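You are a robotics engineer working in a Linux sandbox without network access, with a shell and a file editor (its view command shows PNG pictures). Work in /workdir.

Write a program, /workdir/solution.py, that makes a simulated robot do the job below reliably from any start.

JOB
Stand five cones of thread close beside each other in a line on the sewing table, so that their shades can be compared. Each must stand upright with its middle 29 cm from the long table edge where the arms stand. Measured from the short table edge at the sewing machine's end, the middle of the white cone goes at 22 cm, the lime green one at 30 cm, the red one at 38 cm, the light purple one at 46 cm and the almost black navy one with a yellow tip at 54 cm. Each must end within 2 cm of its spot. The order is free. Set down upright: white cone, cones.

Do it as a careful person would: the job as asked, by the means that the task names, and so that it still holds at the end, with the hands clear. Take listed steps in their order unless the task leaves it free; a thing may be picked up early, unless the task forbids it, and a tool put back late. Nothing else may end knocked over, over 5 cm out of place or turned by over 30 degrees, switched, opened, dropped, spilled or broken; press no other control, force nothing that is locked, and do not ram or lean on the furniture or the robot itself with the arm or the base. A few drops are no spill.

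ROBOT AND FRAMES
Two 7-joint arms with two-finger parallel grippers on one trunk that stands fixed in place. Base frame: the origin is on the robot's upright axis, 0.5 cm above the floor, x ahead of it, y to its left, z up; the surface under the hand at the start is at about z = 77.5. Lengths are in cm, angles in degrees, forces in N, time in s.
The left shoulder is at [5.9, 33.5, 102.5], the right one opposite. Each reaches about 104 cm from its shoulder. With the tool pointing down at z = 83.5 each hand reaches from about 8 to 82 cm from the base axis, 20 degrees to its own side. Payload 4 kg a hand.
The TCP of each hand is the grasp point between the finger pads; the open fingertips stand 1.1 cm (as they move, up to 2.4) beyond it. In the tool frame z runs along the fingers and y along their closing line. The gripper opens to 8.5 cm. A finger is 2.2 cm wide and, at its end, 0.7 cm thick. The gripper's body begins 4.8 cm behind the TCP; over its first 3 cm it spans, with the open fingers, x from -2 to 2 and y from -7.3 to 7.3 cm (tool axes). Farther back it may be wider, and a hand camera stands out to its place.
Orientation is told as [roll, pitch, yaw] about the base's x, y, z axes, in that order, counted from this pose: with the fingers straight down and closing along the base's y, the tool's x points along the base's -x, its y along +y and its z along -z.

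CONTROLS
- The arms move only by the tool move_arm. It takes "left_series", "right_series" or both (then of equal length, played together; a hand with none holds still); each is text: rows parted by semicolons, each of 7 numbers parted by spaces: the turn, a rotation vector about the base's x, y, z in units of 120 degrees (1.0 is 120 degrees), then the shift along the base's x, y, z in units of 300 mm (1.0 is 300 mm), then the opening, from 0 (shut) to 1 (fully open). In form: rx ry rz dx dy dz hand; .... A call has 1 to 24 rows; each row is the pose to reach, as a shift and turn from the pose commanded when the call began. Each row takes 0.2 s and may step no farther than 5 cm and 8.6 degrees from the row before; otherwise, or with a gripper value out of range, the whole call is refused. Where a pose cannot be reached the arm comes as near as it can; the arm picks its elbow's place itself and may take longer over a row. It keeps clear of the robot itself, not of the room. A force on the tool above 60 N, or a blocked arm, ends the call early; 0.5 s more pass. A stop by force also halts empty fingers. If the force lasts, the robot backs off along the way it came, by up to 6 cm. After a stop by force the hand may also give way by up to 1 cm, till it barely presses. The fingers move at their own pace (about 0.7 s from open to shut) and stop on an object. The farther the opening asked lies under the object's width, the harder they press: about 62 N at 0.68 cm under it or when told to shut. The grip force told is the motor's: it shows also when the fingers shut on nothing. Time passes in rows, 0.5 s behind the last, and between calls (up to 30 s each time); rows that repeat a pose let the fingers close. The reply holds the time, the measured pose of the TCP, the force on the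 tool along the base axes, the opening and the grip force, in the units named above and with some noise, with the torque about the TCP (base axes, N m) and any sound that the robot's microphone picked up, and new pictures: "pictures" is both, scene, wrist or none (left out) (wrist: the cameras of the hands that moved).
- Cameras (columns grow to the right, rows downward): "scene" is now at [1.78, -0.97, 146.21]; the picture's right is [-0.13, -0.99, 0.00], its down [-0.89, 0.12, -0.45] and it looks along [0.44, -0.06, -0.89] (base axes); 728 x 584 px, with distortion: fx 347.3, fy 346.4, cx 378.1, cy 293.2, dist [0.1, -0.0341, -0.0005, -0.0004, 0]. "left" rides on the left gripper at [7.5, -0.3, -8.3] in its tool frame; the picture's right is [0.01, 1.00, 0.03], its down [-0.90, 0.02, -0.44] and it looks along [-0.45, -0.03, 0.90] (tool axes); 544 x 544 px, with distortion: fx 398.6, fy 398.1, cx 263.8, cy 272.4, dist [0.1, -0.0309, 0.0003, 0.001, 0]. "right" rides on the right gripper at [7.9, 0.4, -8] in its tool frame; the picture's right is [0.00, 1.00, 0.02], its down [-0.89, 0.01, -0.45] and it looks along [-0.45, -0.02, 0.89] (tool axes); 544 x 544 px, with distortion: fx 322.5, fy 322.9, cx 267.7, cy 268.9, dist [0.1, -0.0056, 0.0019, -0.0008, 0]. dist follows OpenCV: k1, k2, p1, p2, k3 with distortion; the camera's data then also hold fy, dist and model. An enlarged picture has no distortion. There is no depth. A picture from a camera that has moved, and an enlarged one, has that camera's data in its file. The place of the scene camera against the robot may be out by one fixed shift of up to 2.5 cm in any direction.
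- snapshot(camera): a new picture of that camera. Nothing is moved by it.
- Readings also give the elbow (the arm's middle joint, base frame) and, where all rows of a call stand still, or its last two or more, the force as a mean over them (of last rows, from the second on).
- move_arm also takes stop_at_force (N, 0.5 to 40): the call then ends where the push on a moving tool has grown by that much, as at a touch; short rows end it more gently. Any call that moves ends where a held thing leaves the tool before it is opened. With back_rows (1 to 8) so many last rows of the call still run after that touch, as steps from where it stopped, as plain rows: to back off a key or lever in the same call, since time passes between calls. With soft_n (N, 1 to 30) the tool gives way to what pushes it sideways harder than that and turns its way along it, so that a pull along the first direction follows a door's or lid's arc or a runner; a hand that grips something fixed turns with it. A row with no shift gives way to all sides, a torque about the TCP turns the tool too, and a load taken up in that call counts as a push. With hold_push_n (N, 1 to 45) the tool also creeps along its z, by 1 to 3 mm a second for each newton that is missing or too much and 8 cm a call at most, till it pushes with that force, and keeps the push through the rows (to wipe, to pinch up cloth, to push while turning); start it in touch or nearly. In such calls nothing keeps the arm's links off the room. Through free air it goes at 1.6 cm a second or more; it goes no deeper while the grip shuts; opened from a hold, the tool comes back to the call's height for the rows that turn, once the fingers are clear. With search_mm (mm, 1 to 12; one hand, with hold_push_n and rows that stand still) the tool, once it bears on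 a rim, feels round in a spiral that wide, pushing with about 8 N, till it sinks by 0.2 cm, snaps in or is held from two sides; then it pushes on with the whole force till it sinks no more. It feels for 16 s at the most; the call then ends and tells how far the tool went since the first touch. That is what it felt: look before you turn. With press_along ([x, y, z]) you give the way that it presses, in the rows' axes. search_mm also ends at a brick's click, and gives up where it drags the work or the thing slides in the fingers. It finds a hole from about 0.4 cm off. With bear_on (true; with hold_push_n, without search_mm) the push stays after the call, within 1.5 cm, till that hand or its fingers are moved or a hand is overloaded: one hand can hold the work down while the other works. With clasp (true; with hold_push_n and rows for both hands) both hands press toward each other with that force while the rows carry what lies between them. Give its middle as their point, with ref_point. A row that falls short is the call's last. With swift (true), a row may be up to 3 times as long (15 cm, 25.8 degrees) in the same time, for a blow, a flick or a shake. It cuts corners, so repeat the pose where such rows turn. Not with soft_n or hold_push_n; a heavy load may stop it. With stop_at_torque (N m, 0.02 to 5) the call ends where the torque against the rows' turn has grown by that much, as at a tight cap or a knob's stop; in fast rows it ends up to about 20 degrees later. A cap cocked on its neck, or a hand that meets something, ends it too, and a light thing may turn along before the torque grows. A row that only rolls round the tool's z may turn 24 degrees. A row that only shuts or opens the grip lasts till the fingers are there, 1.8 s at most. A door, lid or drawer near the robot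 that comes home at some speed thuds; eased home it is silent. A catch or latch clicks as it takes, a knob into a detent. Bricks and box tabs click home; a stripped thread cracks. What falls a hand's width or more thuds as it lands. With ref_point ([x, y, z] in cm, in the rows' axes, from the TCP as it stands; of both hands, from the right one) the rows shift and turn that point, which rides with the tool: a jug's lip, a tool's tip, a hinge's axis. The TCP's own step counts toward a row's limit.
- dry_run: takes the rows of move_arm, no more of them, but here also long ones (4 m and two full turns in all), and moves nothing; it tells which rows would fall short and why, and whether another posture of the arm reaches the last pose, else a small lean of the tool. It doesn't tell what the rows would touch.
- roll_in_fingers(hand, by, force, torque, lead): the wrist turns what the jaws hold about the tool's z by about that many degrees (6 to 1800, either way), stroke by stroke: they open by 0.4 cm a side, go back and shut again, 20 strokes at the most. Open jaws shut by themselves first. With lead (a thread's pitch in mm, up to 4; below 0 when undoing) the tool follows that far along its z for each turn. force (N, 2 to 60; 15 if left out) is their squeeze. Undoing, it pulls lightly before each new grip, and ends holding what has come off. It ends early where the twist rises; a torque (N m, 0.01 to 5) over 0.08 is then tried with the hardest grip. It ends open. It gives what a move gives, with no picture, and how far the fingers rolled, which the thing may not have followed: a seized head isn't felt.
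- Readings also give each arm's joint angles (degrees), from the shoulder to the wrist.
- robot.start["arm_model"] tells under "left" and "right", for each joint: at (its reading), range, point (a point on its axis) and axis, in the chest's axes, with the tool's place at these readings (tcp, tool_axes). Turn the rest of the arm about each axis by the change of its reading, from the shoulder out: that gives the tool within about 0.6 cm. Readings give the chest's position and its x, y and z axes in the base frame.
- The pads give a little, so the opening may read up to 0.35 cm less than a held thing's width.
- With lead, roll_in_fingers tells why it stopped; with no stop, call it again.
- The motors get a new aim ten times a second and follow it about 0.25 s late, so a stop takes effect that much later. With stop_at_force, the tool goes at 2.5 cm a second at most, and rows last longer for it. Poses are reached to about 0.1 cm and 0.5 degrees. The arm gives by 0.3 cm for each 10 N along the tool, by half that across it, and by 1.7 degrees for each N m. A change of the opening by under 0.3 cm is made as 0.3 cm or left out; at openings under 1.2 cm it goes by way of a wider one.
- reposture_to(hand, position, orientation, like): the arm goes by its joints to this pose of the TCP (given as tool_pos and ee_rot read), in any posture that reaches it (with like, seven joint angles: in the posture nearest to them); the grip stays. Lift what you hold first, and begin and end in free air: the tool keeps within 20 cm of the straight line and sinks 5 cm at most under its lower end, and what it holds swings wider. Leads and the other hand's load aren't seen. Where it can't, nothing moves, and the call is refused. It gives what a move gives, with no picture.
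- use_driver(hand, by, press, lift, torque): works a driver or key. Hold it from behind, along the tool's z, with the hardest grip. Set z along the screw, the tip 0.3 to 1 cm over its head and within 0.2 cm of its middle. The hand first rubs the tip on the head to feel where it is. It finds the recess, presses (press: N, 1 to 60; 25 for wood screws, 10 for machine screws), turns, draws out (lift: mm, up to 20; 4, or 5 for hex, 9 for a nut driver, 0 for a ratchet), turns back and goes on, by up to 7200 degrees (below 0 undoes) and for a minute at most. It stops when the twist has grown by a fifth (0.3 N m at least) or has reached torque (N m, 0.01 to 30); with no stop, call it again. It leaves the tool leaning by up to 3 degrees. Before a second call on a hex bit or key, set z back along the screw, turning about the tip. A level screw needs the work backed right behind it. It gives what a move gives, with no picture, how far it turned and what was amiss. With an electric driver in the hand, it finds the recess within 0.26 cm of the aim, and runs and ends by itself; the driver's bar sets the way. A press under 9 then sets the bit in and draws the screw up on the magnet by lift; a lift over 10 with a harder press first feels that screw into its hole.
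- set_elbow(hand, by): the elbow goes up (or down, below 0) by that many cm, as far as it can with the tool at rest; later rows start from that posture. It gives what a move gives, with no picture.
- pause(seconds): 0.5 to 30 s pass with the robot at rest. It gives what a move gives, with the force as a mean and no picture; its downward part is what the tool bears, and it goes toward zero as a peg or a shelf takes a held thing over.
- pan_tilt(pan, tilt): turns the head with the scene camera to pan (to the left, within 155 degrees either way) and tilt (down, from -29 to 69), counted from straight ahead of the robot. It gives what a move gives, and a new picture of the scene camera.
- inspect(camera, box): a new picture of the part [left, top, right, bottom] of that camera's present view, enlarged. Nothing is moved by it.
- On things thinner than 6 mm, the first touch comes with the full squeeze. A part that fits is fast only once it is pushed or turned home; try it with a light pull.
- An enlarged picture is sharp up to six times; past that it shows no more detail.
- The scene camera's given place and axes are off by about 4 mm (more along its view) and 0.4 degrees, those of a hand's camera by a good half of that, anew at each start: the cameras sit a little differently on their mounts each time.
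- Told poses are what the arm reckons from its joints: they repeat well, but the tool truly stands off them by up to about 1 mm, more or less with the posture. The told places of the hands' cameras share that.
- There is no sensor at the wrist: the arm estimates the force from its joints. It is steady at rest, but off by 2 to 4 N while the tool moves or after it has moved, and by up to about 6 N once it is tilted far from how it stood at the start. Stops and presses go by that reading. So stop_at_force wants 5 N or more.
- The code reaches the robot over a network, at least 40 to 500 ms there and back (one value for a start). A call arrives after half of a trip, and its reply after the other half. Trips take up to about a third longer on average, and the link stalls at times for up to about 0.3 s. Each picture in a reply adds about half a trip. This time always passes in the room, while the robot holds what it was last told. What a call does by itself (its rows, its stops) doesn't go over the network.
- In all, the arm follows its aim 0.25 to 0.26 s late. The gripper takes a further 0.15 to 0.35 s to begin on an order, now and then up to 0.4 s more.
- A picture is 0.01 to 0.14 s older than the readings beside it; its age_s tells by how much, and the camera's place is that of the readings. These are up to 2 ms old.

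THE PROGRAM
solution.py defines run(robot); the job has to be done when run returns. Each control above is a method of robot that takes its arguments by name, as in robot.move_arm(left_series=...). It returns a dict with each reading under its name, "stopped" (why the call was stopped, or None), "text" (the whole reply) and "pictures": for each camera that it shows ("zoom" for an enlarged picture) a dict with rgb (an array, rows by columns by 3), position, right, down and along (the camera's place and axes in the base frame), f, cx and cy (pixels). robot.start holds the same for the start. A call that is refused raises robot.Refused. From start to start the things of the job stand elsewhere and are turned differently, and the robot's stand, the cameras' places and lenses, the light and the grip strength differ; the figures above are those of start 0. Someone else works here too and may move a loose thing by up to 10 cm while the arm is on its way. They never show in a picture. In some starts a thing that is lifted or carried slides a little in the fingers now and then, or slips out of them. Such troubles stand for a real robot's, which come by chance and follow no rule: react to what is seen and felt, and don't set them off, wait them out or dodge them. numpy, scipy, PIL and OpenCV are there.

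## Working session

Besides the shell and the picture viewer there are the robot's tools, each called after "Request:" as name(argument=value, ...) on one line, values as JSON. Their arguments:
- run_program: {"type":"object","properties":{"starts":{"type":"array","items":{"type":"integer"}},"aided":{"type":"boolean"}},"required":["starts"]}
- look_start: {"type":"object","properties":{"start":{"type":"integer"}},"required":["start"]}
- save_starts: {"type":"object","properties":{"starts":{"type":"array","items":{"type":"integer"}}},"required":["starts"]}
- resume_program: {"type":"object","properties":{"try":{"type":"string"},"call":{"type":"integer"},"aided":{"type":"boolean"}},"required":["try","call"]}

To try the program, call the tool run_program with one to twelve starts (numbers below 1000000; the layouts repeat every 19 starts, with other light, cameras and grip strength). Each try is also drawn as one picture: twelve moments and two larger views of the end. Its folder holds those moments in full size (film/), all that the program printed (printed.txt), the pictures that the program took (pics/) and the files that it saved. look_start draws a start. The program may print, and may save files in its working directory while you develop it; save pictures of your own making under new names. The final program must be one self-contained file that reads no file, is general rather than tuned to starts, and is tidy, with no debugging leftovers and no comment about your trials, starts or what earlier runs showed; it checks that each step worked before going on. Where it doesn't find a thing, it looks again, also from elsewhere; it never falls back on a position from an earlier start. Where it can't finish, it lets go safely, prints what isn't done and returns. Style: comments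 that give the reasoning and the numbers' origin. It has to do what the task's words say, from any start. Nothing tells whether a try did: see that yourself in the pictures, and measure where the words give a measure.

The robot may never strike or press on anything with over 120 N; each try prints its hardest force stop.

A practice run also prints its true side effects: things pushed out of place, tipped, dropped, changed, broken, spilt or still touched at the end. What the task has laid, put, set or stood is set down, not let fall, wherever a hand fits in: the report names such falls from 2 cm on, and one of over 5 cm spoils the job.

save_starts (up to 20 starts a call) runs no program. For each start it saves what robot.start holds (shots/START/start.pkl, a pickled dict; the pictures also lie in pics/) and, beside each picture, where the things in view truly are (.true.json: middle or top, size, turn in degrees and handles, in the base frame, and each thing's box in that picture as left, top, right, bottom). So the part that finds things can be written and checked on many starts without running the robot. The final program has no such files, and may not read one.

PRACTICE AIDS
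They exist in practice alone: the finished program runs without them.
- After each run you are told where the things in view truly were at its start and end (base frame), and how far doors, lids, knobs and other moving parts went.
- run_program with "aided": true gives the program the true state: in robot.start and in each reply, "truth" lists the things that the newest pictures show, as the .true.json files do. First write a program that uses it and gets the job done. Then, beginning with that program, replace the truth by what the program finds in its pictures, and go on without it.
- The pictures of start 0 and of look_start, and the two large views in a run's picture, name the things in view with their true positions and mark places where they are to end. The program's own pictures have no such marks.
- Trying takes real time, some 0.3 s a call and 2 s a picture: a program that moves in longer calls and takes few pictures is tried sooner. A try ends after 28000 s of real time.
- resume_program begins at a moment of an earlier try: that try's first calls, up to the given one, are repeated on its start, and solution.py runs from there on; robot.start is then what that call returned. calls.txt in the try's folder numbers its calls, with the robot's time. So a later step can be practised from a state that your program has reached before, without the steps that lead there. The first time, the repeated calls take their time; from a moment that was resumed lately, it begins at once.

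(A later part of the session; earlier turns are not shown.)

View /workdir/dev/m2.png

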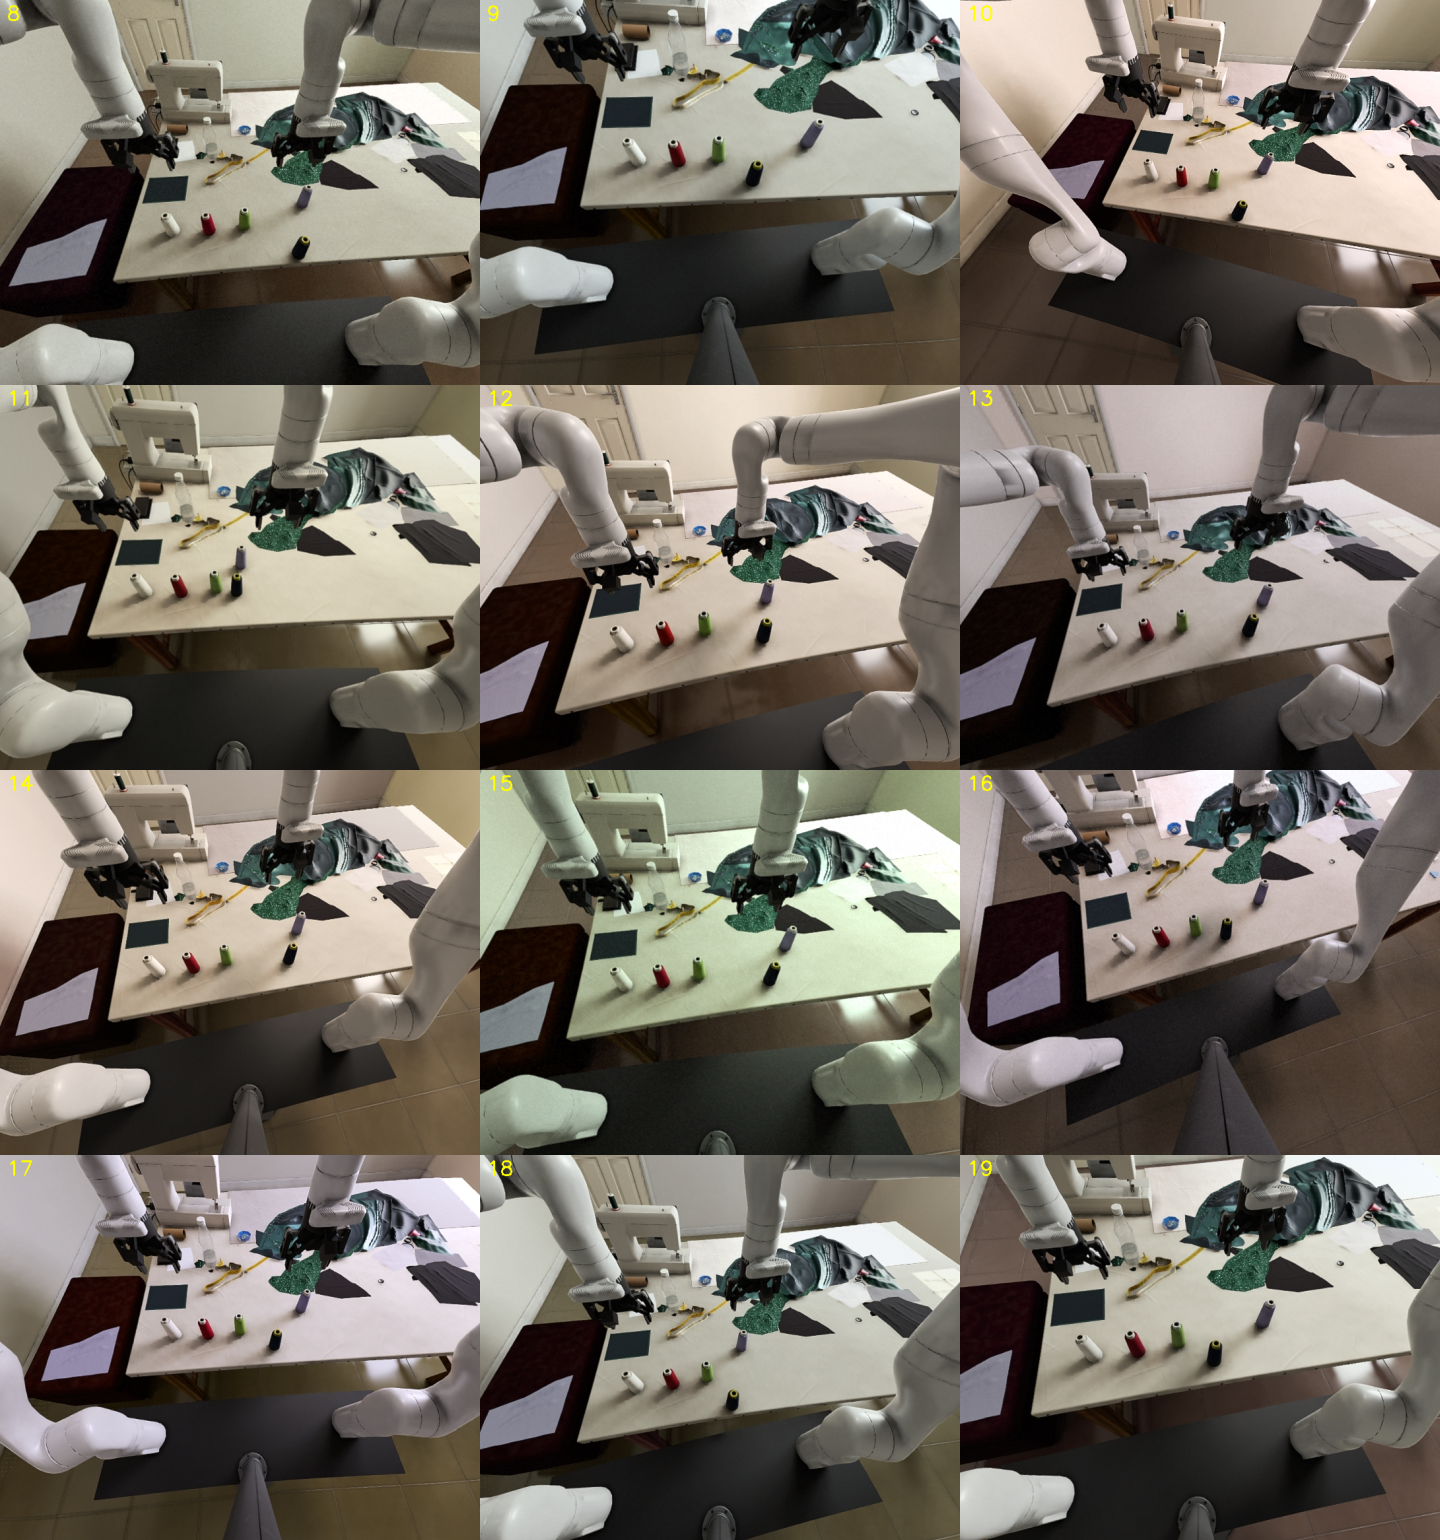

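```bash
cd /workdir && cat > dev/lib0.py <<'EOF'
import numpy as np, cv2, pickle, time
from scipy.spatial.transform import Rotation as Rot

class Arms:
    def __init__(s, robot):
        s.r=robot; s.last=robot.start; s.open={'left':1.0,'right':1.0}; s.log=[]
    def pos(s,h): return np.array(s.last[h+'_tool_pos'],float)
    def rot(s,h): return Rot.from_euler('xyz',s.last[h+'_ee_rot'],degrees=True)
    def rows(s,h,p,rpy,op,n):
        d=np.array(p,float)-s.pos(h) if p is not None else np.zeros(3)
        rv=(Rot.from_euler('xyz',rpy,degrees=True)*s.rot(h).inv()).as_rotvec(degrees=True) if rpy is not None else np.zeros(3)
        if op is not None: s.open[h]=op
        return '; '.join(' '.join('%.5f'%v for v in [*(rv*k/n/120),*(d*k/n/30),s.open[h]]) for k in range(1,n+1))
    def need(s,h,p,rpy,step):
        d=np.linalg.norm(np.array(p,float)-s.pos(h)) if p is not None else 0
        a=np.degrees((Rot.from_euler('xyz',rpy,degrees=True)*s.rot(h).inv()).magnitude()) if rpy is not None else 0
        return int(max(1,np.ceil(d/step),np.ceil(a/8)))
    def go(s,h,p=None,rpy=None,op=None,step=4,minrows=1,**kw):
        n=min(24,max(minrows,s.need(h,p,rpy,step)))
        t=time.time()
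        s.last=s.r.move_arm(**{h+'_series':s.rows(h,p,rpy,op,n)},**kw)
        L=s.last
        print(h,'t=%.1f'%L['time_s'],'to',None if p is None else np.round(p,1),rpy,'->',L[h+'_tool_pos'],L[h+'_ee_rot'],'gap',L[h+'_finger_gap'],L[h+'_finger_force'],'F',L[h+'_ft_force'],'J',L[h+'_joint angles'],L['stopped'])
        s.log.append(L)
        return L
EOF
cat dev/lib0.py > solution.py; cat >> solution.py <<'EOF'

def run(robot):
    a=Arms(robot)
    print([k for k in robot.start])
    L=a.go('left',[34,26,112],[0,0,0],pictures='both')
    print(L['text']); print(L.get('truth'))
    a.go('left',[34,26,112],[0,20,0],pictures='wrist')
    a.go('right',[34,-15,112],[0,20,0],pictures='wrist')
    a.go('right',[34,-15,112],[0,0,0],pictures='wrist')
    a.go('right',[42.7,-32,100],[0,0,0],pictures='wrist')
    a.go('right',[42.7,-32,93],[0,0,0],pictures='wrist')
    a.go('right',[42.7,-32,93],[0,0,90],pictures='wrist')
    a.go('right',[42.7,-32,85],[0,0,90],pictures='both')
    a.go('right',None,None,op=0,minrows=1,pictures='both')
    a.go('right',[42.7,-32,88],[0,0,90],pictures='both')
    L=a.go('right',[42.7,-32,84],[0,0,90],stop_at_force=6,pictures='both')
    print(L['text'])
    a.go('right',None,None,op=1,minrows=1)
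    a.go('right',[42.7,-32,105],[0,0,90],pictures='both')
    L=robot.pan_tilt(pan=0,tilt=55)
    print(L['text'])
    L=robot.inspect(camera='scene',box=[200,250,420,400])
    print({k:v for k,v in L['pictures']['zoom'].items() if k!='rgb'},L['pictures']['zoom']['rgb'].shape, list(L))
    L=robot.snapshot(camera='left'); print(L['text'],list(L))
EOF
```

```text
(no output)
```

Request:
run_program(starts=[0], aided=true)

```text
start 0: the program ran to its end; ended at 22 s after 16 calls; force stops 0; side effects: none; picture: runs/002_start0/film.png
truly, at the start (base frame, cm): cone of thread middle [41.4, 22.7, 83.3], turned 89.0 degrees; table behind the tape measure top [56.3, 0.3, 77.5], turned 89.0 degrees; cone of thread middle [40.7, -3.3, 83.2], turned 89.0 degrees; cone of thread middle [40.0, 9.7, 83.3], turned 89.0 degrees; cone of thread middle [42.7, -32.0, 83.3], turned -79.0 degrees; cone of thread middle [32.3, -12.9, 83.2], turned 169.0 degrees; lower satin facing middle [62.2, 28.0, 77.6], its own corners [[68.9, 19.3, 77.6], [69.3, 36.3, 77.6], [55.4, 36.7, 77.6], [55.0, 19.7, 77.6]], 100% lying open; upper satin facing middle [62.2, 28.1, 77.6], its own corners [[68.4, 19.9, 77.6], [68.7, 36.1, 77.6], [56.0, 36.4, 77.6], [55.6, 20.2, 77.6]], 100% lying open; lid middle [81.2, 8.2, 97.4], turned 89.0 degrees; water bottle middle [81.2, 8.2, 87.7], turned 89.0 degrees; dark trimming middle [76.7, 8.4, 77.6], its own corners [[77.4, 7.2, 77.6], [76.9, 9.9, 77.6], [75.7, 8.8, 77.6], [75.7, 7.6, 77.6]], 100% lying open; glitter trimming middle [81.9, 13.9, 77.7], its own corners [[82.9, 11.1, 77.6], [85.1, 15.0, 77.6], [79.5, 16.0, 77.6], [79.2, 13.1, 77.6]], 100% lying open; tape measure middle [75.6, -4.8, 78.1], its own corners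 [[94.5, -30.4, 77.8], [83.1, 3.7, 77.6], [82.8, 3.8, 79.4], [93.3, -31.9, 77.7]], 79% lying open; white paper slip middle [86.4, 23.5, 77.6], its own corners [[94.3, 18.8, 77.5], [93.3, 30.0, 77.5], [78.3, 29.4, 77.5], [79.9, 16.0, 77.8]], 100% lying open
truly, at the end (base frame, cm): cone of thread middle [41.4, 22.7, 83.3], turned 89.0 degrees; table behind the tape measure top [56.3, 0.3, 77.5], turned 89.0 degrees; cone of thread middle [40.7, -3.3, 83.2], turned 89.0 degrees; cone of thread middle [40.0, 9.7, 83.3], turned 89.0 degrees; cone of thread middle [42.7, -32.0, 83.3], turned -79.0 degrees; cone of thread middle [32.3, -12.9, 83.2], turned 169.0 degrees; black crepe offcut middle [61.2, -49.2, 77.6], its own corners [[71.9, -49.0, 77.6], [69.4, -42.7, 77.6], [57.4, -38.7, 77.6], [52.9, -62.1, 77.6]], 100% lying open; glitter sleeve piece middle [73.7, -40.9, 77.7], its own corners [[86.7, -67.5, 77.8], [85.5, -45.3, 77.6], [60.2, -22.9, 77.6], [58.5, -38.3, 77.8]], 100% lying open; glitter edged snippet middle [78.7, -32.9, 77.6], its own corners [[79.0, -35.9, 77.6], [81.4, -32.0, 77.6], [76.2, -32.1, 77.6], [77.1, -35.2, 77.6]], 100% lying open; upper satin facing middle [62.2, 28.1, 77.6], its own corners [[68.4, 19.9, 77.6], [68.7, 36.1, 77.6], [56.0, 36.4, 77.6], [55.6, 20.2, 77.6]], 100% lying open; lower satin facing middle [62.2, 28.0, 77.6], its own corners [[68.9, 19.3, 77.6], [69.3, 36.3, 77.6], [55.4, 36.7, 77.6], [55.0, 19.7, 77.6]], 100% lying open
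 0.2, 77.1] gap 0.0 49.3 F [0.3, 0.2, 0.9] J [-36.8, 82.9, -122.4, 111.4, 70.0, 116.9, 175.7] None
time_s: 17.3
left_tool_pos: [34.05, 25.97, 111.99]
left_ee_rot: [0.2, 20.3, 0.0]
left_ft_force: [0.4, 0.5, -0.2]
left_ft_torque: [-0.02, 0.17, 0.06]
left_finger_gap: 8.52
left_finger_force: 0.1
left_joint angles: [-32.3, 20.2, -61.2, 82.5, 8.1, 105.5, 150.7]
left_elbow: [17.41, 41.19, 142.2]
right_tool_pos: [42.39, -31.77, 91.94]
right_ee_rot: [-0.2, 0.2, 77.1]
right_ft_force: [0.3, 0.2, 0.9]
right_ft_torque: [0.0, 0.17, 0.02]
right_finger_gap: 0.0
right_finger_force: 49.3
right_joint angles: [-36.8, 82.9, -122.4, 111.4, 70.0, 116.9, 175.7]
right_elbow: [38.5, -59.2, 108.18]
right hand out of reach, approached as far as the arm can: row 1 (row 1: joint 6, 7 at its end (1 is at the shoulder); short by 2.3 cm and 4.0 degrees)
right joints allow a turn about the tool's z of: [360.0, 0.0]
chest position: [0.01, 0.01, 102.47]
chest axes: [[1.0, 0.0, 0.0], [0.0, 1.0, 0.0], [0.0, 0.0, 1.0]]
head pan, tilt: [-7.5, 63.4]
right t=19.2 to None None -> [42.4, -31.77, 91.94] [-0.2, 0.2, 77.1] gap 8.52 0.0 F [0.2, -0.3, 0.9] J [-36.8, 82.9, -122.4, 111.4, 70.0, 116.9, 175.7] None
right t=19.9 to [ 42.7 -32.  105. ] [0, 0, 90] -> [42.31, -31.64, 92.32] [-0.6, 0.2, 77.5] gap 8.52 0.0 F [1.2, -0.6, 1.0] J [-36.7, 82.3, -122.7, 111.6, 69.6, 116.9, 175.6] None
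time_s: 21.2
left_tool_pos: [34.05, 25.97, 111.99]
left_ee_rot: [0.2, 20.3, 0.0]
left_ft_force: [0.4, 0.5, -0.2]
left_ft_torque: [-0.03, 0.15, 0.06]
left_finger_gap: 8.52
left_finger_force: 0.0
left_joint angles: [-32.3, 20.2, -61.2, 82.5, 8.1, 105.5, 150.7]
left_elbow: [17.41, 41.19, 142.2]
right_tool_pos: [42.3, -31.65, 92.31]
right_ee_rot: [-0.6, 0.2, 77.4]
right_ft_force: [1.0, -0.6, 0.8]
right_ft_torque: [0.1, 0.26, -0.09]
right_finger_gap: 8.52
right_finger_force: 0.1
right_joint angles: [-36.7, 82.3, -122.7, 111.5, 69.6, 116.9, 175.6]
right_elbow: [38.49, -59.08, 108.59]
chest position: [0.01, 0.01, 102.47]
chest axes: [[1.0, 0.0, 0.0], [0.0, 1.0, 0.0], [0.0, 0.0, 1.0]]
head pan, tilt: [0.0, 54.9]
{'position': array([ 3.130e+00, -1.000e-02,  1.474e+02]), 'right': array([-8.e-04, -1.e+00,  0.e+00]), 'down': array([-8.183e-01,  6.000e-04, -5.748e-01]), 'along': array([ 5.748e-01, -4.000e-04, -8.183e-01]), 'f': 1172.1, 'cx': 586.8, 'cy': 184.3, 'age_s': 0.037} (581, 728, 3) ['stopped', 'text', '3.37 times; it has an f, cx and cy of its own', 'truth', 'pictures']
taken ['stopped', 'text', 'taken', 'truth', 'pictures']
```

```bash
cd /workdir && ls runs/002_start0 runs/002_start0/pics | tr '\n' ' '; grep -E '^(left|right) t=' runs/002_start0/printed.txt; cat runs/002_start0/calls.txt | cut -c1-150; cat runs/002_start0/pics/001_left.json
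```

```text
runs/002_start0: calls.txt film film.png pics printed.txt solution.py  runs/002_start0/pics: 000_left.json 000_left.png 000_right.json 000_right.png 000_scene.json 000_scene.png 001_left.json 001_left.png 001_scene.json 001_scene.png 002_left.json 002_left.png 003_right.json 003_right.png 004_right.json 004_right.png 005_right.json 005_right.png 007_right.json 007_right.png 008_right.json 008_right.png 009_right.json 009_right.png 009_scene.json 009_scene.png 010_right.json 010_right.png 010_scene.json 010_scene.png 011_right.json 011_right.png 011_scene.json 011_scene.png 012_right.json 012_right.png 012_scene.json 012_scene.png 014_right.json 014_right.png 014_scene.json 014_scene.png 015_scene.json 015_scene.png 016_zoom.json 016_zoom.png 017_left.json 017_left.png left t=1.8 to [ 34  26 112] [0, 0, 0] -> [33.99, 26.04, 111.98] [0.0, -0.2, 0.1] gap 8.52 0.2 F [1.7, 0.6, 0.2] J [-50.1, -4.7, -57.2, 95.1, -4.0, 87.2, 173.0] None
left t=3.2 to [ 34  26 112] [0, 20, 0] -> [34.07, 25.95, 111.99] [0.3, 20.3, 0.0] gap 8.52 0.0 F [0.7, -0.3, -0.3] J [-32.1, 20.3, -61.2, 82.4, 8.1, 105.6, 150.6] None
right t=4.4 to [ 34 -15 112] [0, 20, 0] -> [34.0, -14.97, 112.02] [-0.1, 19.6, -0.2] gap 8.52 0.0 F [1.7, 0.1, -0.8] J [-3.6, 19.8, -42.2, 77.3, 1.1, 103.4, 141.3] None
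right t=5.6 to [ 34 -15 112] [0, 0, 0] -> [34.0, -15.01, 111.99] [-0.2, 0.3, 0.2] gap 8.52 0.1 F [0.7, -1.4, 1.8] J [-6.8, 5.2, -43.1, 89.0, 3.5, 87.5, 143.8] None
right t=8.2 to [ 42.7 -32.  100. ] [0, 0, 0] -> [42.69, -31.95, 100.0] [0.4, 0.0, -0.3] gap 8.52 0.1 F [0.1, -1.5, 2.0] J [-24.2, 13.4, -31.0, 102.3, 7.1, 66.2, 170.7] None
right t=10.0 to [ 42.7 -32.   93. ] [0, 0, 0] -> [42.73, -32.14, 93.0] [-0.1, 0.0, 0.2] gap 8.52 0.0 F [0.1, -1.1, 1.0] J [-22.1, 18.9, -29.9, 110.2, 11.6, 53.9, 166.9] None
right t=12.9 to [ 42.7 -32.   93. ] [0, 0, 90] -> [42.66, -31.95, 92.92] [-0.3, 0.1, 75.6] gap 8.52 0.0 F [1.0, -1.2, 1.8] J [-36.9, 81.9, -123.0, 110.1, 69.4, 117.4, 175.0] None
right t=13.7 to [ 42.7 -32.   85. ] [0, 0, 90] -> [42.61, -31.93, 92.58] [-0.3, 0.2, 76.1] gap 8.52 0.1 F [0.4, -1.4, 0.9] J [-36.9, 82.2, -122.7, 110.5, 69.6, 117.3, 175.3] None
right t=15.6 to None None -> [42.61, -31.92, 92.57] [-0.2, 0.2, 76.1] gap 0.0 49.5 F [0.6, -1.3, 0.8] J [-36.9, 82.2, -122.7, 110.5, 69.6, 117.3, 175.3] None
right t=16.4 to [ 42.7 -32.   88. ] [0, 0, 90] -> [42.52, -31.78, 92.39] [-0.2, 0.2, 76.6] gap 0.0 49.7 F [0.0, -0.9, 0.4] J [-36.7, 82.4, -122.6, 110.8, 69.7, 117.1, 175.5] None
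right t=17.3 to [ 42.7 -32.   84. ] [0, 0, 90] -> [42.39, -31.77, 91.94] [-0.2, 0.2, 77.1] gap 0.0 49.3 F [0.3, 0.2, 0.9] J [-36.8, 82.9, -122.4, 111.4, 70.0, 116.9, 175.7] None
right t=19.2 to None None -> [42.4, -31.77, 91.94] [-0.2, 0.2, 77.1] gap 8.52 0.0 F [0.2, -0.3, 0.9] J [-36.8, 82.9, -122.4, 111.4, 70.0, 116.9, 175.7] None
right t=19.9 to [ 42.7 -32.  105. ] [0, 0, 90] -> [42.31, -31.64, 92.32] [-0.6, 0.2, 77.5] gap 8.52 0.0 F [1.2, -0.6, 1.0] J [-36.7, 82.3, -122.7, 111.6, 69.6, 116.9, 175.6] None
1 1.8 s move_arm
2 3.2 s move_arm
3 4.4 s move_arm
4 5.6 s move_arm
5 8.2 s move_arm
6 10.0 s move_arm
7 12.9 s move_arm
8 13.7 s move_arm
9 15.6 s move_arm
10 16.4 s move_arm
11 17.3 s move_arm
12 19.2 s move_arm
13 19.9 s move_arm
14 21.2 s pan_tilt
15 21.3 s inspect
16 21.4 s snapshot
{"position": [26.59, 25.73, 120.31], "right": [-0.0087, 0.9995, -0.0329], "down": [0.8931, 0.0227, 0.4494], "along": [0.4499, -0.0255, -0.8927], "f": 398.6, "cx": 263.8, "cy": 272.4, "fy": 398.1, "dist": [0.1, -0.0309, 0.0003, 0.001, 0], "model": "radial", "age_s": 0.028}
```

```bash
cd /workdir && cat > dev/mont.py <<'EOF'
import sys, cv2, numpy as np, os
def montage(ims, cols, scale=1.0):
    ims=[cv2.resize(i,None,fx=scale,fy=scale,interpolation=cv2.INTER_AREA if scale<1 else cv2.INTER_CUBIC) for i in ims]
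    H=max(i.shape[0] for i in ims); W=max(i.shape[1] for i in ims)
    rows=(len(ims)+cols-1)//cols
    out=np.zeros((rows*H,cols*W,3),np.uint8)
    for k,i in enumerate(ims):
        out[k//cols*H:k//cols*H+i.shape[0],k%cols*W:k%cols*W+i.shape[1]]=i
    return out
if __name__=='__main__':
    out,cols,scale=sys.argv[1],int(sys.argv[2]),float(sys.argv[3])
    ims=[]
    for f in sys.argv[4:]:
        im=cv2.imread(f); cv2.putText(im,os.path.basename(f)[:-4],(5,25),0,.8,(0,255,255),2); ims.append(im)
    cv2.imwrite(out,montage(ims,cols,scale))
EOF
cd runs/002_start0/pics && python3 ../../../dev/mont.py ../../../dev/a.png 3 0.9 001_left.png 002_left.png 003_right.png 005_right.png 007_right.png 016_zoom.png
```

```text
(no output)
```

View /workdir/dev/a.png

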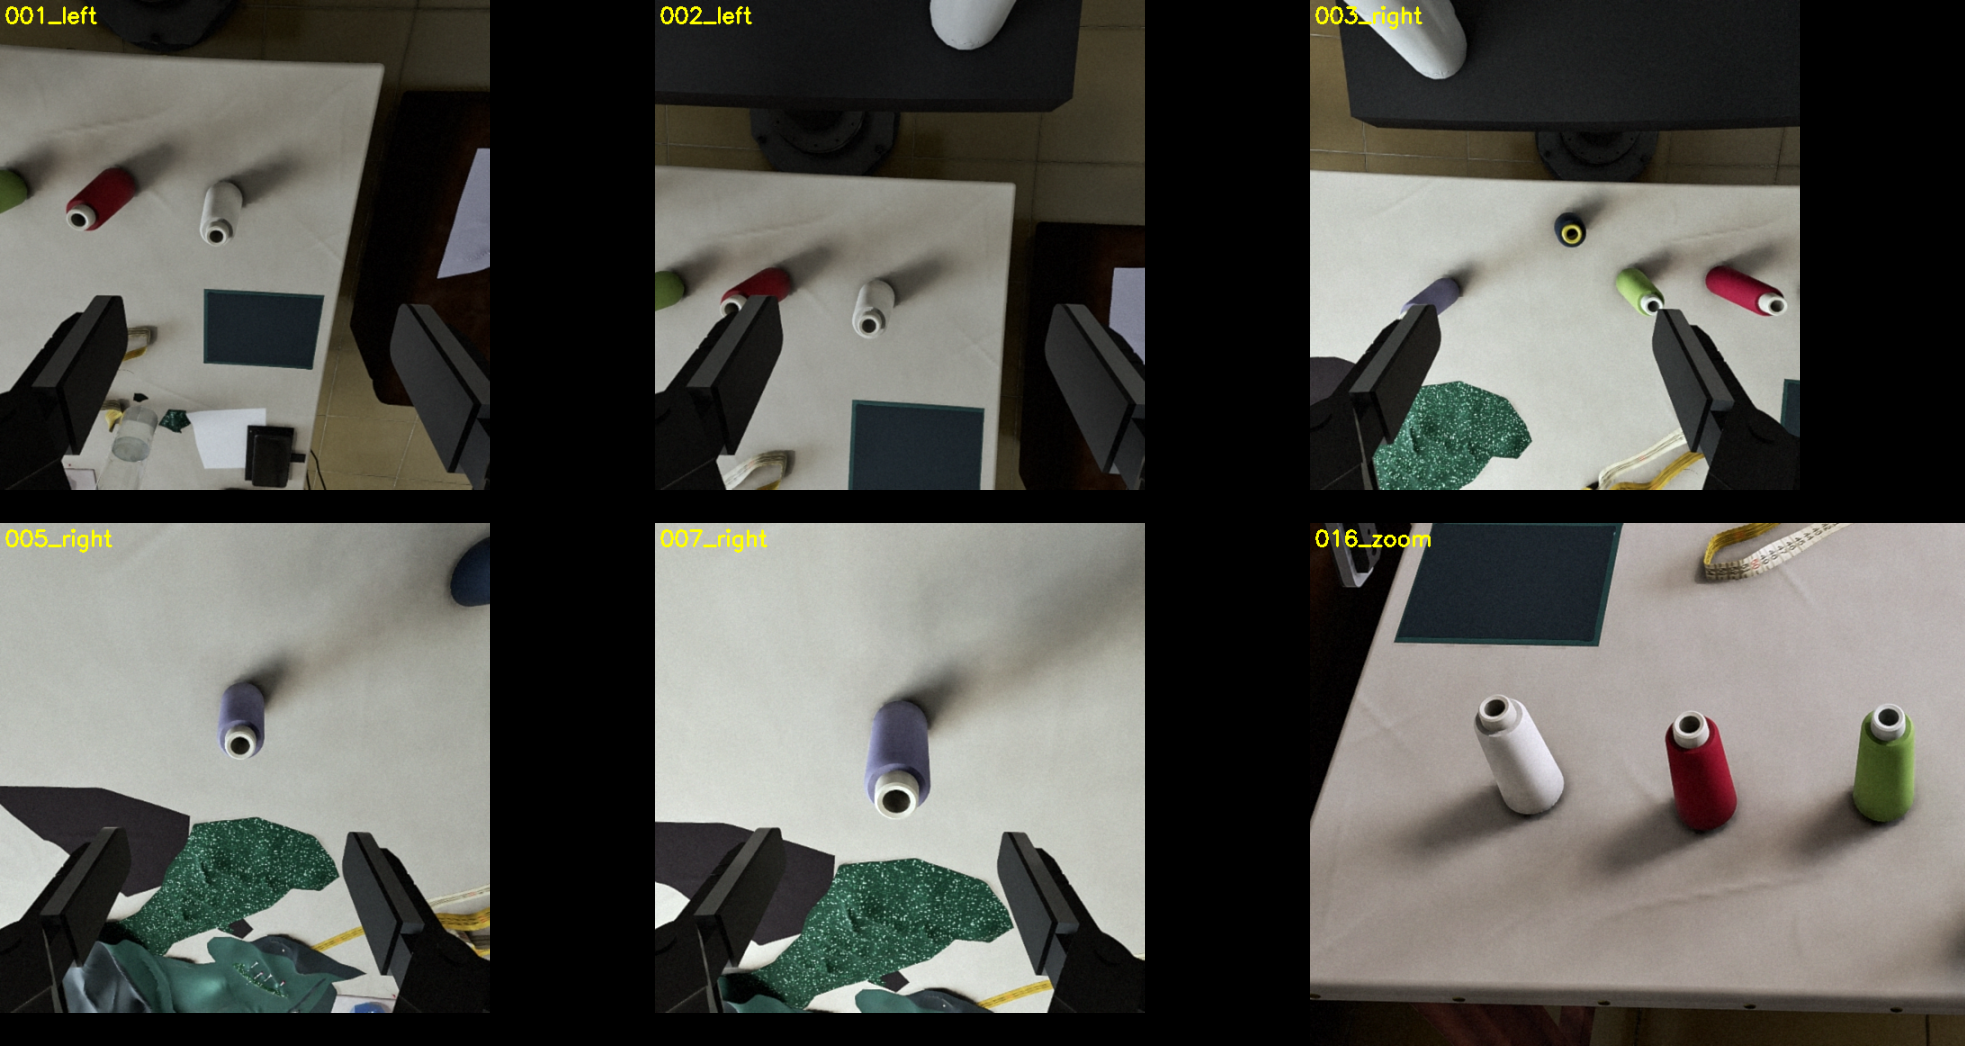

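```bash
cd /workdir && cat dev/lib0.py > solution.py; cat >> solution.py <<'EOF'

def cones(L):
    for t in (L.get('truth') or []):
        if 'cone' in t['name']: print('     ',{k:v for k,v in t.items() if k in('centre','tilt','yaw','foot_top_z')})
def run(robot):
    a=Arms(robot)
    print(type(robot.start['truth']), str(robot.start['truth'])[:300])
    for rpy in ([0,0,90],[0,0,-90],[0,-45,0],[0,45,0]):
        d=robot.dry_run(right_series=a.rows('right',[42.7,-32,85],rpy,None,3)); print(d)
    a.go('right',[42.7,-32,100],[0,0,-90],pictures='wrist')
    a.go('right',[42.7,-32,93],[0,0,-90],pictures='wrist')
    a.go('right',[42.7,-32,85.3],[0,0,-90],pictures='wrist')
    L=a.go('right',None,None,op=0,minrows=1,pictures='both'); cones(L)
    L=a.go('right',[42.7,-32,88],[0,0,-90],pictures='both'); cones(L)
    L=a.go('right',[42.7,-32,84],[0,0,-90],stop_at_force=6,pictures='both'); cones(L)
    print(L['text'])
    L=a.go('right',None,None,op=1,minrows=1,pictures='wrist'); cones(L)
    L=a.go('right',None,None,op=0,minrows=1,pictures='wrist'); cones(L)
    a.go('right',[42.7,-32,100],[0,0,-90])
    L=a.go('right',[36,-12,104],[0,-30,0],pictures='both'); cones(L)
    p=L['pictures']['scene']; v=np.array([36,-12,103])-p['position']
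    u=p['cx']+p['f']*(v@p['right'])/(v@p['along']); w=p['cy']+p['f']*(v@p['down'])/(v@p['along'])
    L=robot.inspect(camera='scene',box=[int(u-70),int(w-60),int(u+70),int(w+70)])
    a.go('right',[42.7,-32,100],[0,0,-90])
    a.go('right',[42.7,-32,90],[-50,0,-0])
    a.go('right',[42.7,-32,100],[0,0,-90])
    # lay it down
    R=Rot.from_euler('x',55,degrees=True)*Rot.from_euler('z',-90,degrees=True)
    a.go('right',[42.7,-32,90],list(R.as_euler('xyz',degrees=True)))
    a.go('right',[42.7,-32,84],None)
    L=a.go('right',None,None,op=1,minrows=1,pictures='both'); cones(L)
    a.go('right',[42.7,-36,98],None)
    L=a.go('right',[46,-30,98],[0,20,-20],pictures='both'); cones(L)
    print([t for t in L['truth'] if 'cone' in t['name']])
    robot.inspect(camera='right',box=[140,140,400,400])
EOF
```

```text
(no output)
```

Request:
run_program(starts=[0], aided=true)

```text
start 0: the program ran to its end; ended at 37 s after 24 calls; force stops 0; side effects: cone tipped; cone of thread was let fall 3 cm into its place; picture: runs/003_start0/film.png
truly, at the start (base frame, cm): cone of thread middle [41.4, 22.7, 83.3], turned 89.0 degrees; table behind the tape measure top [56.3, 0.3, 77.5], turned 89.0 degrees; cone of thread middle [40.7, -3.3, 83.2], turned 89.0 degrees; cone of thread middle [40.0, 9.7, 83.3], turned 89.0 degrees; cone of thread middle [42.7, -32.0, 83.3], turned -79.0 degrees; cone of thread middle [32.3, -12.9, 83.2], turned 169.0 degrees; lower satin facing middle [62.2, 28.0, 77.6], its own corners [[68.9, 19.3, 77.6], [69.3, 36.3, 77.6], [55.4, 36.7, 77.6], [55.0, 19.7, 77.6]], 100% lying open; upper satin facing middle [62.2, 28.1, 77.6], its own corners [[68.4, 19.9, 77.6], [68.7, 36.1, 77.6], [56.0, 36.4, 77.6], [55.6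, 20.2, 77.6]], 100% lying open; lid middle [81.2, 8.2, 97.4], turned 89.0 degrees; water bottle middle [81.2, 8.2, 87.7], turned 89.0 degrees; dark trimming middle [76.7, 8.4, 77.6], its own corners [[77.4, 7.2, 77.6], [76.9, 9.9, 77.6], [75.7, 8.8, 77.6], [75.7, 7.6, 77.6]], 100% lying open; glitter trimming middle [81.9, 13.9, 77.7], its own corners [[82.9, 11.1, 77.6], [85.1, 15.0, 77.6], [79.5, 16.0, 77.6], [79.2, 13.1, 77.6]], 100% lying open; tape measure middle [75.6, -4.8, 78.1], its own corners [[94.5, -30.4, 77.8], [83.1, 3.7, 77.6], [82.8, 3.8, 79.4], [93.3, -31.9, 77.7]], 79% lying open; white paper slip middle [86.4, 23.5, 77.6], its own corners [[94.3, 18.8, 77.5], [93.3, 30.0, 77.5], [78.3, 29.4, 77.5], [79.9, 16.0, 77.8]], 100% lying open
truly, at the end (base frame, cm): cone of thread middle [41.4, 22.7, 83.3], turned 89.0 degrees; table behind the tape measure top [56.3, 0.3, 77.5], turned 89.0 degrees; cone of thread middle [40.7, -3.3, 83.2], turned 89.0 degrees; cone of thread middle [40.0, 9.7, 83.3], turned 89.0 degrees; cone of thread middle [42.2, -32.8, 79.5], turned 3.0 degrees; cone of thread middle [32.3, -12.9, 83.2], turned 169.0 degrees; lower satin facing middle [62.2, 28.0, 77.6], its own corners [[68.9, 19.3, 77.6], [69.3, 36.3, 77.6], [55.4, 36.7, 77.6], [55.0, 19.7, 77.6]], 100% lying open; upper satin facing middle [62.2, 28.1, 77.6], its own corners [[68.4, 19.9, 77.6], [68.7, 36.1, 77.6], [56.0, 36.4, 77.6], [55.6, 20.2, 77.6]], 100% lying open; black crepe offcut middle [61.2, -49.2, 77.6], its own corners [[71.9, -49.0, 77.6], [69.4, -42.7, 77.6], [57.4, -38.7, 77.6], [52.9, -62.1, 77.6]], 100% lying open; lid middle [81.2, 8.2, 97.4], turned 89.0 degrees; glitter sleeve piece middle [73.7, -40.9, 77.7], its own corners [[86.7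, -67.5, 77.8], [85.5, -45.3, 77.6], [60.2, -22.9, 77.6], [58.5, -38.3, 77.8]], 100% lying open; water bottle middle [81.2, 8.2, 87.7], turned 89.0 degrees; dark trimming middle [76.7, 8.4, 77.6], its own corners [[77.4, 7.2, 77.6], [76.9, 9.9, 77.6], [75.7, 8.8, 77.6], [75.7, 7.6, 77.6]], 100% lying open; glitter edged snippet middle [78.7, -32.9, 77.6], its own corners [[79.0, -35.9, 77.6], [81.4, -32.0, 77.6], [76.2, -32.1, 77.6], [77.1, -35.2, 77.6]], 100% lying open; glitter trimming middle [81.9, 13.9, 77.7], its own corners [[82.9, 11.1, 77.6], [85.1, 15.0, 77.6], [79.5, 16.0, 77.6], [79.2, 13.1, 77.6]], 100% lying open; tape measure middle [75.6, -4.8, 78.1], its own corners [[94.5, -30.4, 77.8], [83.1, 3.7, 77.6], [82.8, 3.8, 79.4], [93.3, -31.9, 77.7]], 79% lying open
=29.8 to [ 42.7 -32.   90. ] [np.float64(1.2722218725854067e-14), np.float64(54.999999999999986), np.float64(-90.0)] -> [42.67, -31.94, 90.02] [0.9, 55.2, -89.2] gap 3.76 62.0 F [2.3, -0.4, 1.5] J [-50.7, 44.0, -25.4, 107.0, -33.1, 65.6, 140.8] None
right t=30.8 to [ 42.7 -32.   84. ] None -> [42.71, -32.0, 83.9] [0.5, 54.9, -89.4] gap 3.76 61.3 F [0.3, 0.8, 1.9] J [-49.9, 51.8, -24.4, 107.4, -32.0, 58.9, 144.9] None
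right t=32.1 to None None -> [42.69, -31.99, 83.9] [0.5, 54.8, -89.4] gap 8.48 0.1 F [0.1, 0.9, 2.0] J [-49.8, 51.7, -24.4, 107.4, -32.0, 58.8, 144.8] None
      {'centre': [41.4, 22.7, 83.3], 'yaw': 89.0, 'tilt': 0, 'foot_top_z': [77.5, 89.0]}
      {'centre': [40.7, -3.3, 83.2], 'yaw': 89.0, 'tilt': 0, 'foot_top_z': [77.5, 88.8]}
      {'centre': [40.0, 9.7, 83.3], 'yaw': 89.0, 'tilt': 0, 'foot_top_z': [77.5, 89.0]}
      {'centre': [42.2, -32.8, 79.5], 'yaw': 3.0, 'tilt': 92, 'foot_top_z': [76.5, 82.4]}
      {'centre': [32.3, -12.9, 83.2], 'yaw': 169.0, 'tilt': 0, 'foot_top_z': [77.5, 88.8]}
right t=33.8 to [ 42.7 -36.   98. ] None -> [42.66, -36.05, 98.09] [0.5, 54.5, -89.4] gap 8.48 0.0 F [0.6, -0.4, 0.1] J [-54.1, 36.5, -24.9, 98.8, -31.2, 80.5, 134.6] None
right t=36.4 to [ 46 -30  98] [0, 20, -20] -> [46.08, -29.96, 97.96] [-0.1, 20.4, -20.2] gap 8.48 0.0 F [2.8, -1.3, -0.1] J [-20.9, 34.5, -34.2, 81.2, 8.2, 87.3, 146.9] None
      {'centre': [41.4, 22.7, 83.3], 'yaw': 89.0, 'tilt': 0, 'foot_top_z': [77.5, 89.0]}
      {'centre': [40.7, -3.3, 83.2], 'yaw': 89.0, 'tilt': 0, 'foot_top_z': [77.5, 88.8]}
      {'centre': [40.0, 9.7, 83.3], 'yaw': 89.0, 'tilt': 0, 'foot_top_z': [77.5, 89.0]}
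      {'centre': [42.2, -32.8, 79.5], 'yaw': 3.0, 'tilt': 92, 'foot_top_z': [76.5, 82.4]}
      {'centre': [32.3, -12.9, 83.2], 'yaw': 169.0, 'tilt': 0, 'foot_top_z': [77.5, 88.8]}
[{'name': 'cone of thread', 'centre': [41.4, 22.7, 83.3], 'size': [4.3, 4.3, 11.5], 'yaw': 89.0, 'tilt': 0, 'foot_top_z': [77.5, 89.0]}, {'name': 'cone of thread', 'centre': [40.7, -3.3, 83.2], 'size': [4.3, 4.3, 11.3], 'yaw': 89.0, 'tilt': 0, 'foot_top_z': [77.5, 88.8]}, {'name': 'cone of thread', 'centre': [40.0, 9.7, 83.3], 'size': [4.3, 4.3, 11.5], 'yaw': 89.0, 'tilt': 0, 'foot_top_z': [77.5, 89.0]}, {'name': 'cone of thread', 'centre': [42.2, -32.8, 79.5], 'size': [4.3, 4.3, 11.5], 'yaw': 3.0, 'tilt': 92, 'foot_top_z': [76.5, 82.4]}, {'name': 'cone of thread', 'centre': [32.3, -12.9, 83.2], 'size': [4.3, 4.3, 11.3], 'yaw': 169.0, 'tilt': 0, 'foot_top_z': [77.5, 88.8]}]
```

```bash
cd /workdir && grep -vE "centre': \[(41.4|40.7|40.0|32.3)" runs/003_start0/printed.txt | cut -c1-420 | head -52 | grep -vE '^(left_|chest|head)'; ls runs/003_start0/pics/*.png | xargs -n1 basename | tr '\n' ' '
```

```text
right t=3.3 to [ 42.7 -32.  100. ] [0, 0, -90] -> [42.7, -32.0, 99.95] [0.0, 0.1, -90.2] gap 8.52 0.0 F [2.7, -1.0, 1.2] J [-14.8, 12.1, -19.5, 102.7, 4.3, 65.9, 83.7] None
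right t=4.3 to [ 42.7 -32.   93. ] [0, 0, -90] -> [42.67, -31.96, 93.03] [0.0, 0.0, -90.0] gap 8.52 0.1 F [-0.1, -0.2, 1.2] J [-13.5, 17.3, -18.8, 110.5, 6.9, 53.3, 81.3] None
right t=5.3 to [ 42.7 -32.   85.3] [0, 0, -90] -> [42.71, -32.04, 85.28] [0.0, 0.0, -90.0] gap 8.52 0.1 F [0.7, -1.1, 1.2] J [-11.2, 25.4, -16.6, 117.0, 11.2, 39.0, 77.3] None
right t=7.0 to None None -> [42.74, -32.05, 85.31] [0.1, 0.0, -90.0] gap 3.76 62.2 F [0.2, -1.9, 0.2] J [-11.2, 25.4, -16.6, 117.0, 11.2, 39.0, 77.4] None
      {'centre': [42.7, -32.0, 83.3], 'yaw': -79.0, 'tilt': 0, 'foot_top_z': [77.5, 89.1]}
right t=7.8 to [ 42.7 -32.   88. ] [0, 0, -90] -> [42.69, -32.02, 87.98] [0.0, 0.0, -90.0] gap 3.76 61.8 F [1.9, -1.2, 0.1] J [-12.3, 22.3, -17.8, 115.1, 9.7, 44.0, 78.8] None
      {'centre': [42.7, -32.0, 86.0], 'yaw': -79.0, 'tilt': 0, 'foot_top_z': [80.2, 91.7]}
right t=10.0 to [ 42.7 -32.   84. ] [0, 0, -90] -> [42.72, -32.04, 85.31] [0.0, 0.0, -90.0] gap 3.76 61.9 F [-0.2, -1.6, 2.4] J [-11.3, 25.4, -16.8, 117.0, 11.4, 39.1, 77.2] stopped in row 1 (right hand): the force on the tool changed by as much as was asked; the commanded pose now lies on the row's line, as far along as the tool got
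      {'centre': [42.7, -32.0, 83.3], 'yaw': -79.0, 'tilt': 0, 'foot_top_z': [77.5, 89.1]}
time_s: 10.0
right_tool_pos: [42.72, -32.04, 85.31]
right_ee_rot: [0.0, 0.0, -90.0]
right_ft_force: [-0.2, -1.6, 2.4]
right_ft_torque: [0.16, 0.1, 0.11]
right_finger_gap: 3.76
right_finger_force: 61.9
right_joint angles: [-11.3, 25.4, -16.8, 117.0, 11.4, 39.1, 77.2]
right_elbow: [23.39, -37.1, 140.58]
right joints allow a turn about the tool's z of: [330.0, -160.0]
stopped in row 1 (right hand): the force on the tool changed by as much as was asked; the commanded pose now lies on the row's line, as far along as the tool got
right t=11.6 to None None -> [42.72, -32.04, 85.31] [0.0, 0.0, -90.0] gap 8.52 0.1 F [-0.1, -1.6, 1.6] J [-11.3, 25.4, -16.8, 117.0, 11.4, 39.1, 77.2] None
      {'centre': [42.7, -32.0, 83.3], 'yaw': -79.0, 'tilt': 0, 'foot_top_z': [77.5, 89.0]}
right t=13.6 to None None -> [42.72, -32.04, 85.33] [0.0, 0.0, -90.0] gap 3.76 61.5 F [-0.5, -1.2, 2.6] J [-11.3, 25.4, -16.8, 117.0, 11.3, 39.2, 77.2] None
      {'centre': [42.7, -32.0, 83.3], 'yaw': -79.0, 'tilt': 0, 'foot_top_z': [77.5, 89.0]}
right t=15.1 to [ 42.7 -32.  100. ] [0, 0, -90] -> [42.61, -31.98, 99.97] [0.0, 0.0, -90.0] gap 3.76 62.1 F [1.9, -1.2, 1.2] J [-15.3, 12.1, -20.2, 102.7, 4.5, 66.0, 83.6] None
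right t=18.1 to [ 36 -12 104] [0, -30, 0] -> [35.98, -11.95, 103.98] [0.2, -30.2, -0.2] gap 3.76 61.5 F [-0.7, -2.5, 0.6] J [9.2, -3.9, -42.5, 118.6, 28.2, 48.3, 111.8] None
      {'centre': [37.0, -12.0, 102.2], 'yaw': 12.0, 'tilt': 30, 'foot_top_z': [96.0, 108.4]}
right t=21.3 to [ 42.7 -32.  100. ] [0, 0, -90] -> [42.79, -31.99, 100.08] [-0.4, 0.1, -89.7] gap 3.76 61.8 F [0.6, -0.9, 0.0] J [-13.7, 12.3, -18.1, 102.0, 4.0, 66.6, 84.7] None
right t=24.5 to [ 42.7 -32.   90. ] [-50, 0, 0] -> [42.72, -32.05, 89.95] [-50.1, 0.3, 0.1] gap 3.76 61.7 F [2.7, 1.7, -0.4] J [16.0, 41.9, -26.7, 105.6, 51.5, 85.4, 109.2] None
right t=27.8 to [ 42.7 -32.  100. ] [0, 0, -90] -> [42.7, -32.05, 100.05] [0.4, 0.0, -90.5] gap 3.76 61.9 F [0.6, -0.4, 0.1] J [-15.3, 11.9, -20.0, 102.8, 4.5, 65.7, 83.3] None
right t=29.8 to [ 42.7 -32.   90. ] [np.float64(1.2722218725854067e-14), np.float64(54.999999999999986), np.float64(-90.0)] -> [42.67, -31.94, 90.02] [0.9, 55.2, -89.2] gap 3.76 62.0 F [2.3, -0.4, 1.5] J [-50.7, 44.0, -25.4, 107.0, -33.1, 65.6, 140.8] None
right t=30.8 to [ 42.7 -32.   84. ] None -> [42.71, -32.0, 83.9] [0.5, 54.9, -89.4] gap 3.76 61.3 F [0.3, 0.8, 1.9] J [-49.9, 51.8, -24.4, 107.4, -32.0, 58.9, 144.9] None
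right t=32.1 to None None -> [42.69, -31.99, 83.9] [0.5, 54.8, -89.4] gap 8.48 0.1 F [0.1, 0.9, 2.0] J [-49.8, 51.7, -24.4, 107.4, -32.0, 58.8, 144.8] None
      {'centre': [42.2, -32.8, 79.5], 'yaw': 3.0, 'tilt': 92, 'foot_top_z': [76.5, 82.4]}
right t=33.8 to [ 42.7 -36.   98. ] None -> [42.66, -36.05, 98.09] [0.5, 54.5, -89.4] gap 8.48 0.0 F [0.6, -0.4, 0.1] J [-54.1, 36.5, -24.9, 98.8, -31.2, 80.5, 134.6] None
right t=36.4 to [ 46 -30  98] [0, 20, -20] -> [46.08, -29.96, 97.96] [-0.1, 20.4, -20.2] gap 8.48 0.0 F [2.8, -1.3, -0.1] J [-20.9, 34.5, -34.2, 81.2, 8.2, 87.3, 146.9] None
      {'centre': [42.2, -32.8, 79.5], 'yaw': 3.0, 'tilt': 92, 'foot_top_z': [76.5, 82.4]}
000_left.png 000_right.png 000_scene.png 005_right.png 006_right.png 007_right.png 009_right.png 009_scene.png 010_right.png 010_scene.png 011_right.png 011_scene.png 012_right.png 013_right.png 016_right.png 016_scene.png 017_zoom.png 025_right.png 025_scene.png 027_right.png 027_scene.png 028_zoom.png 
```

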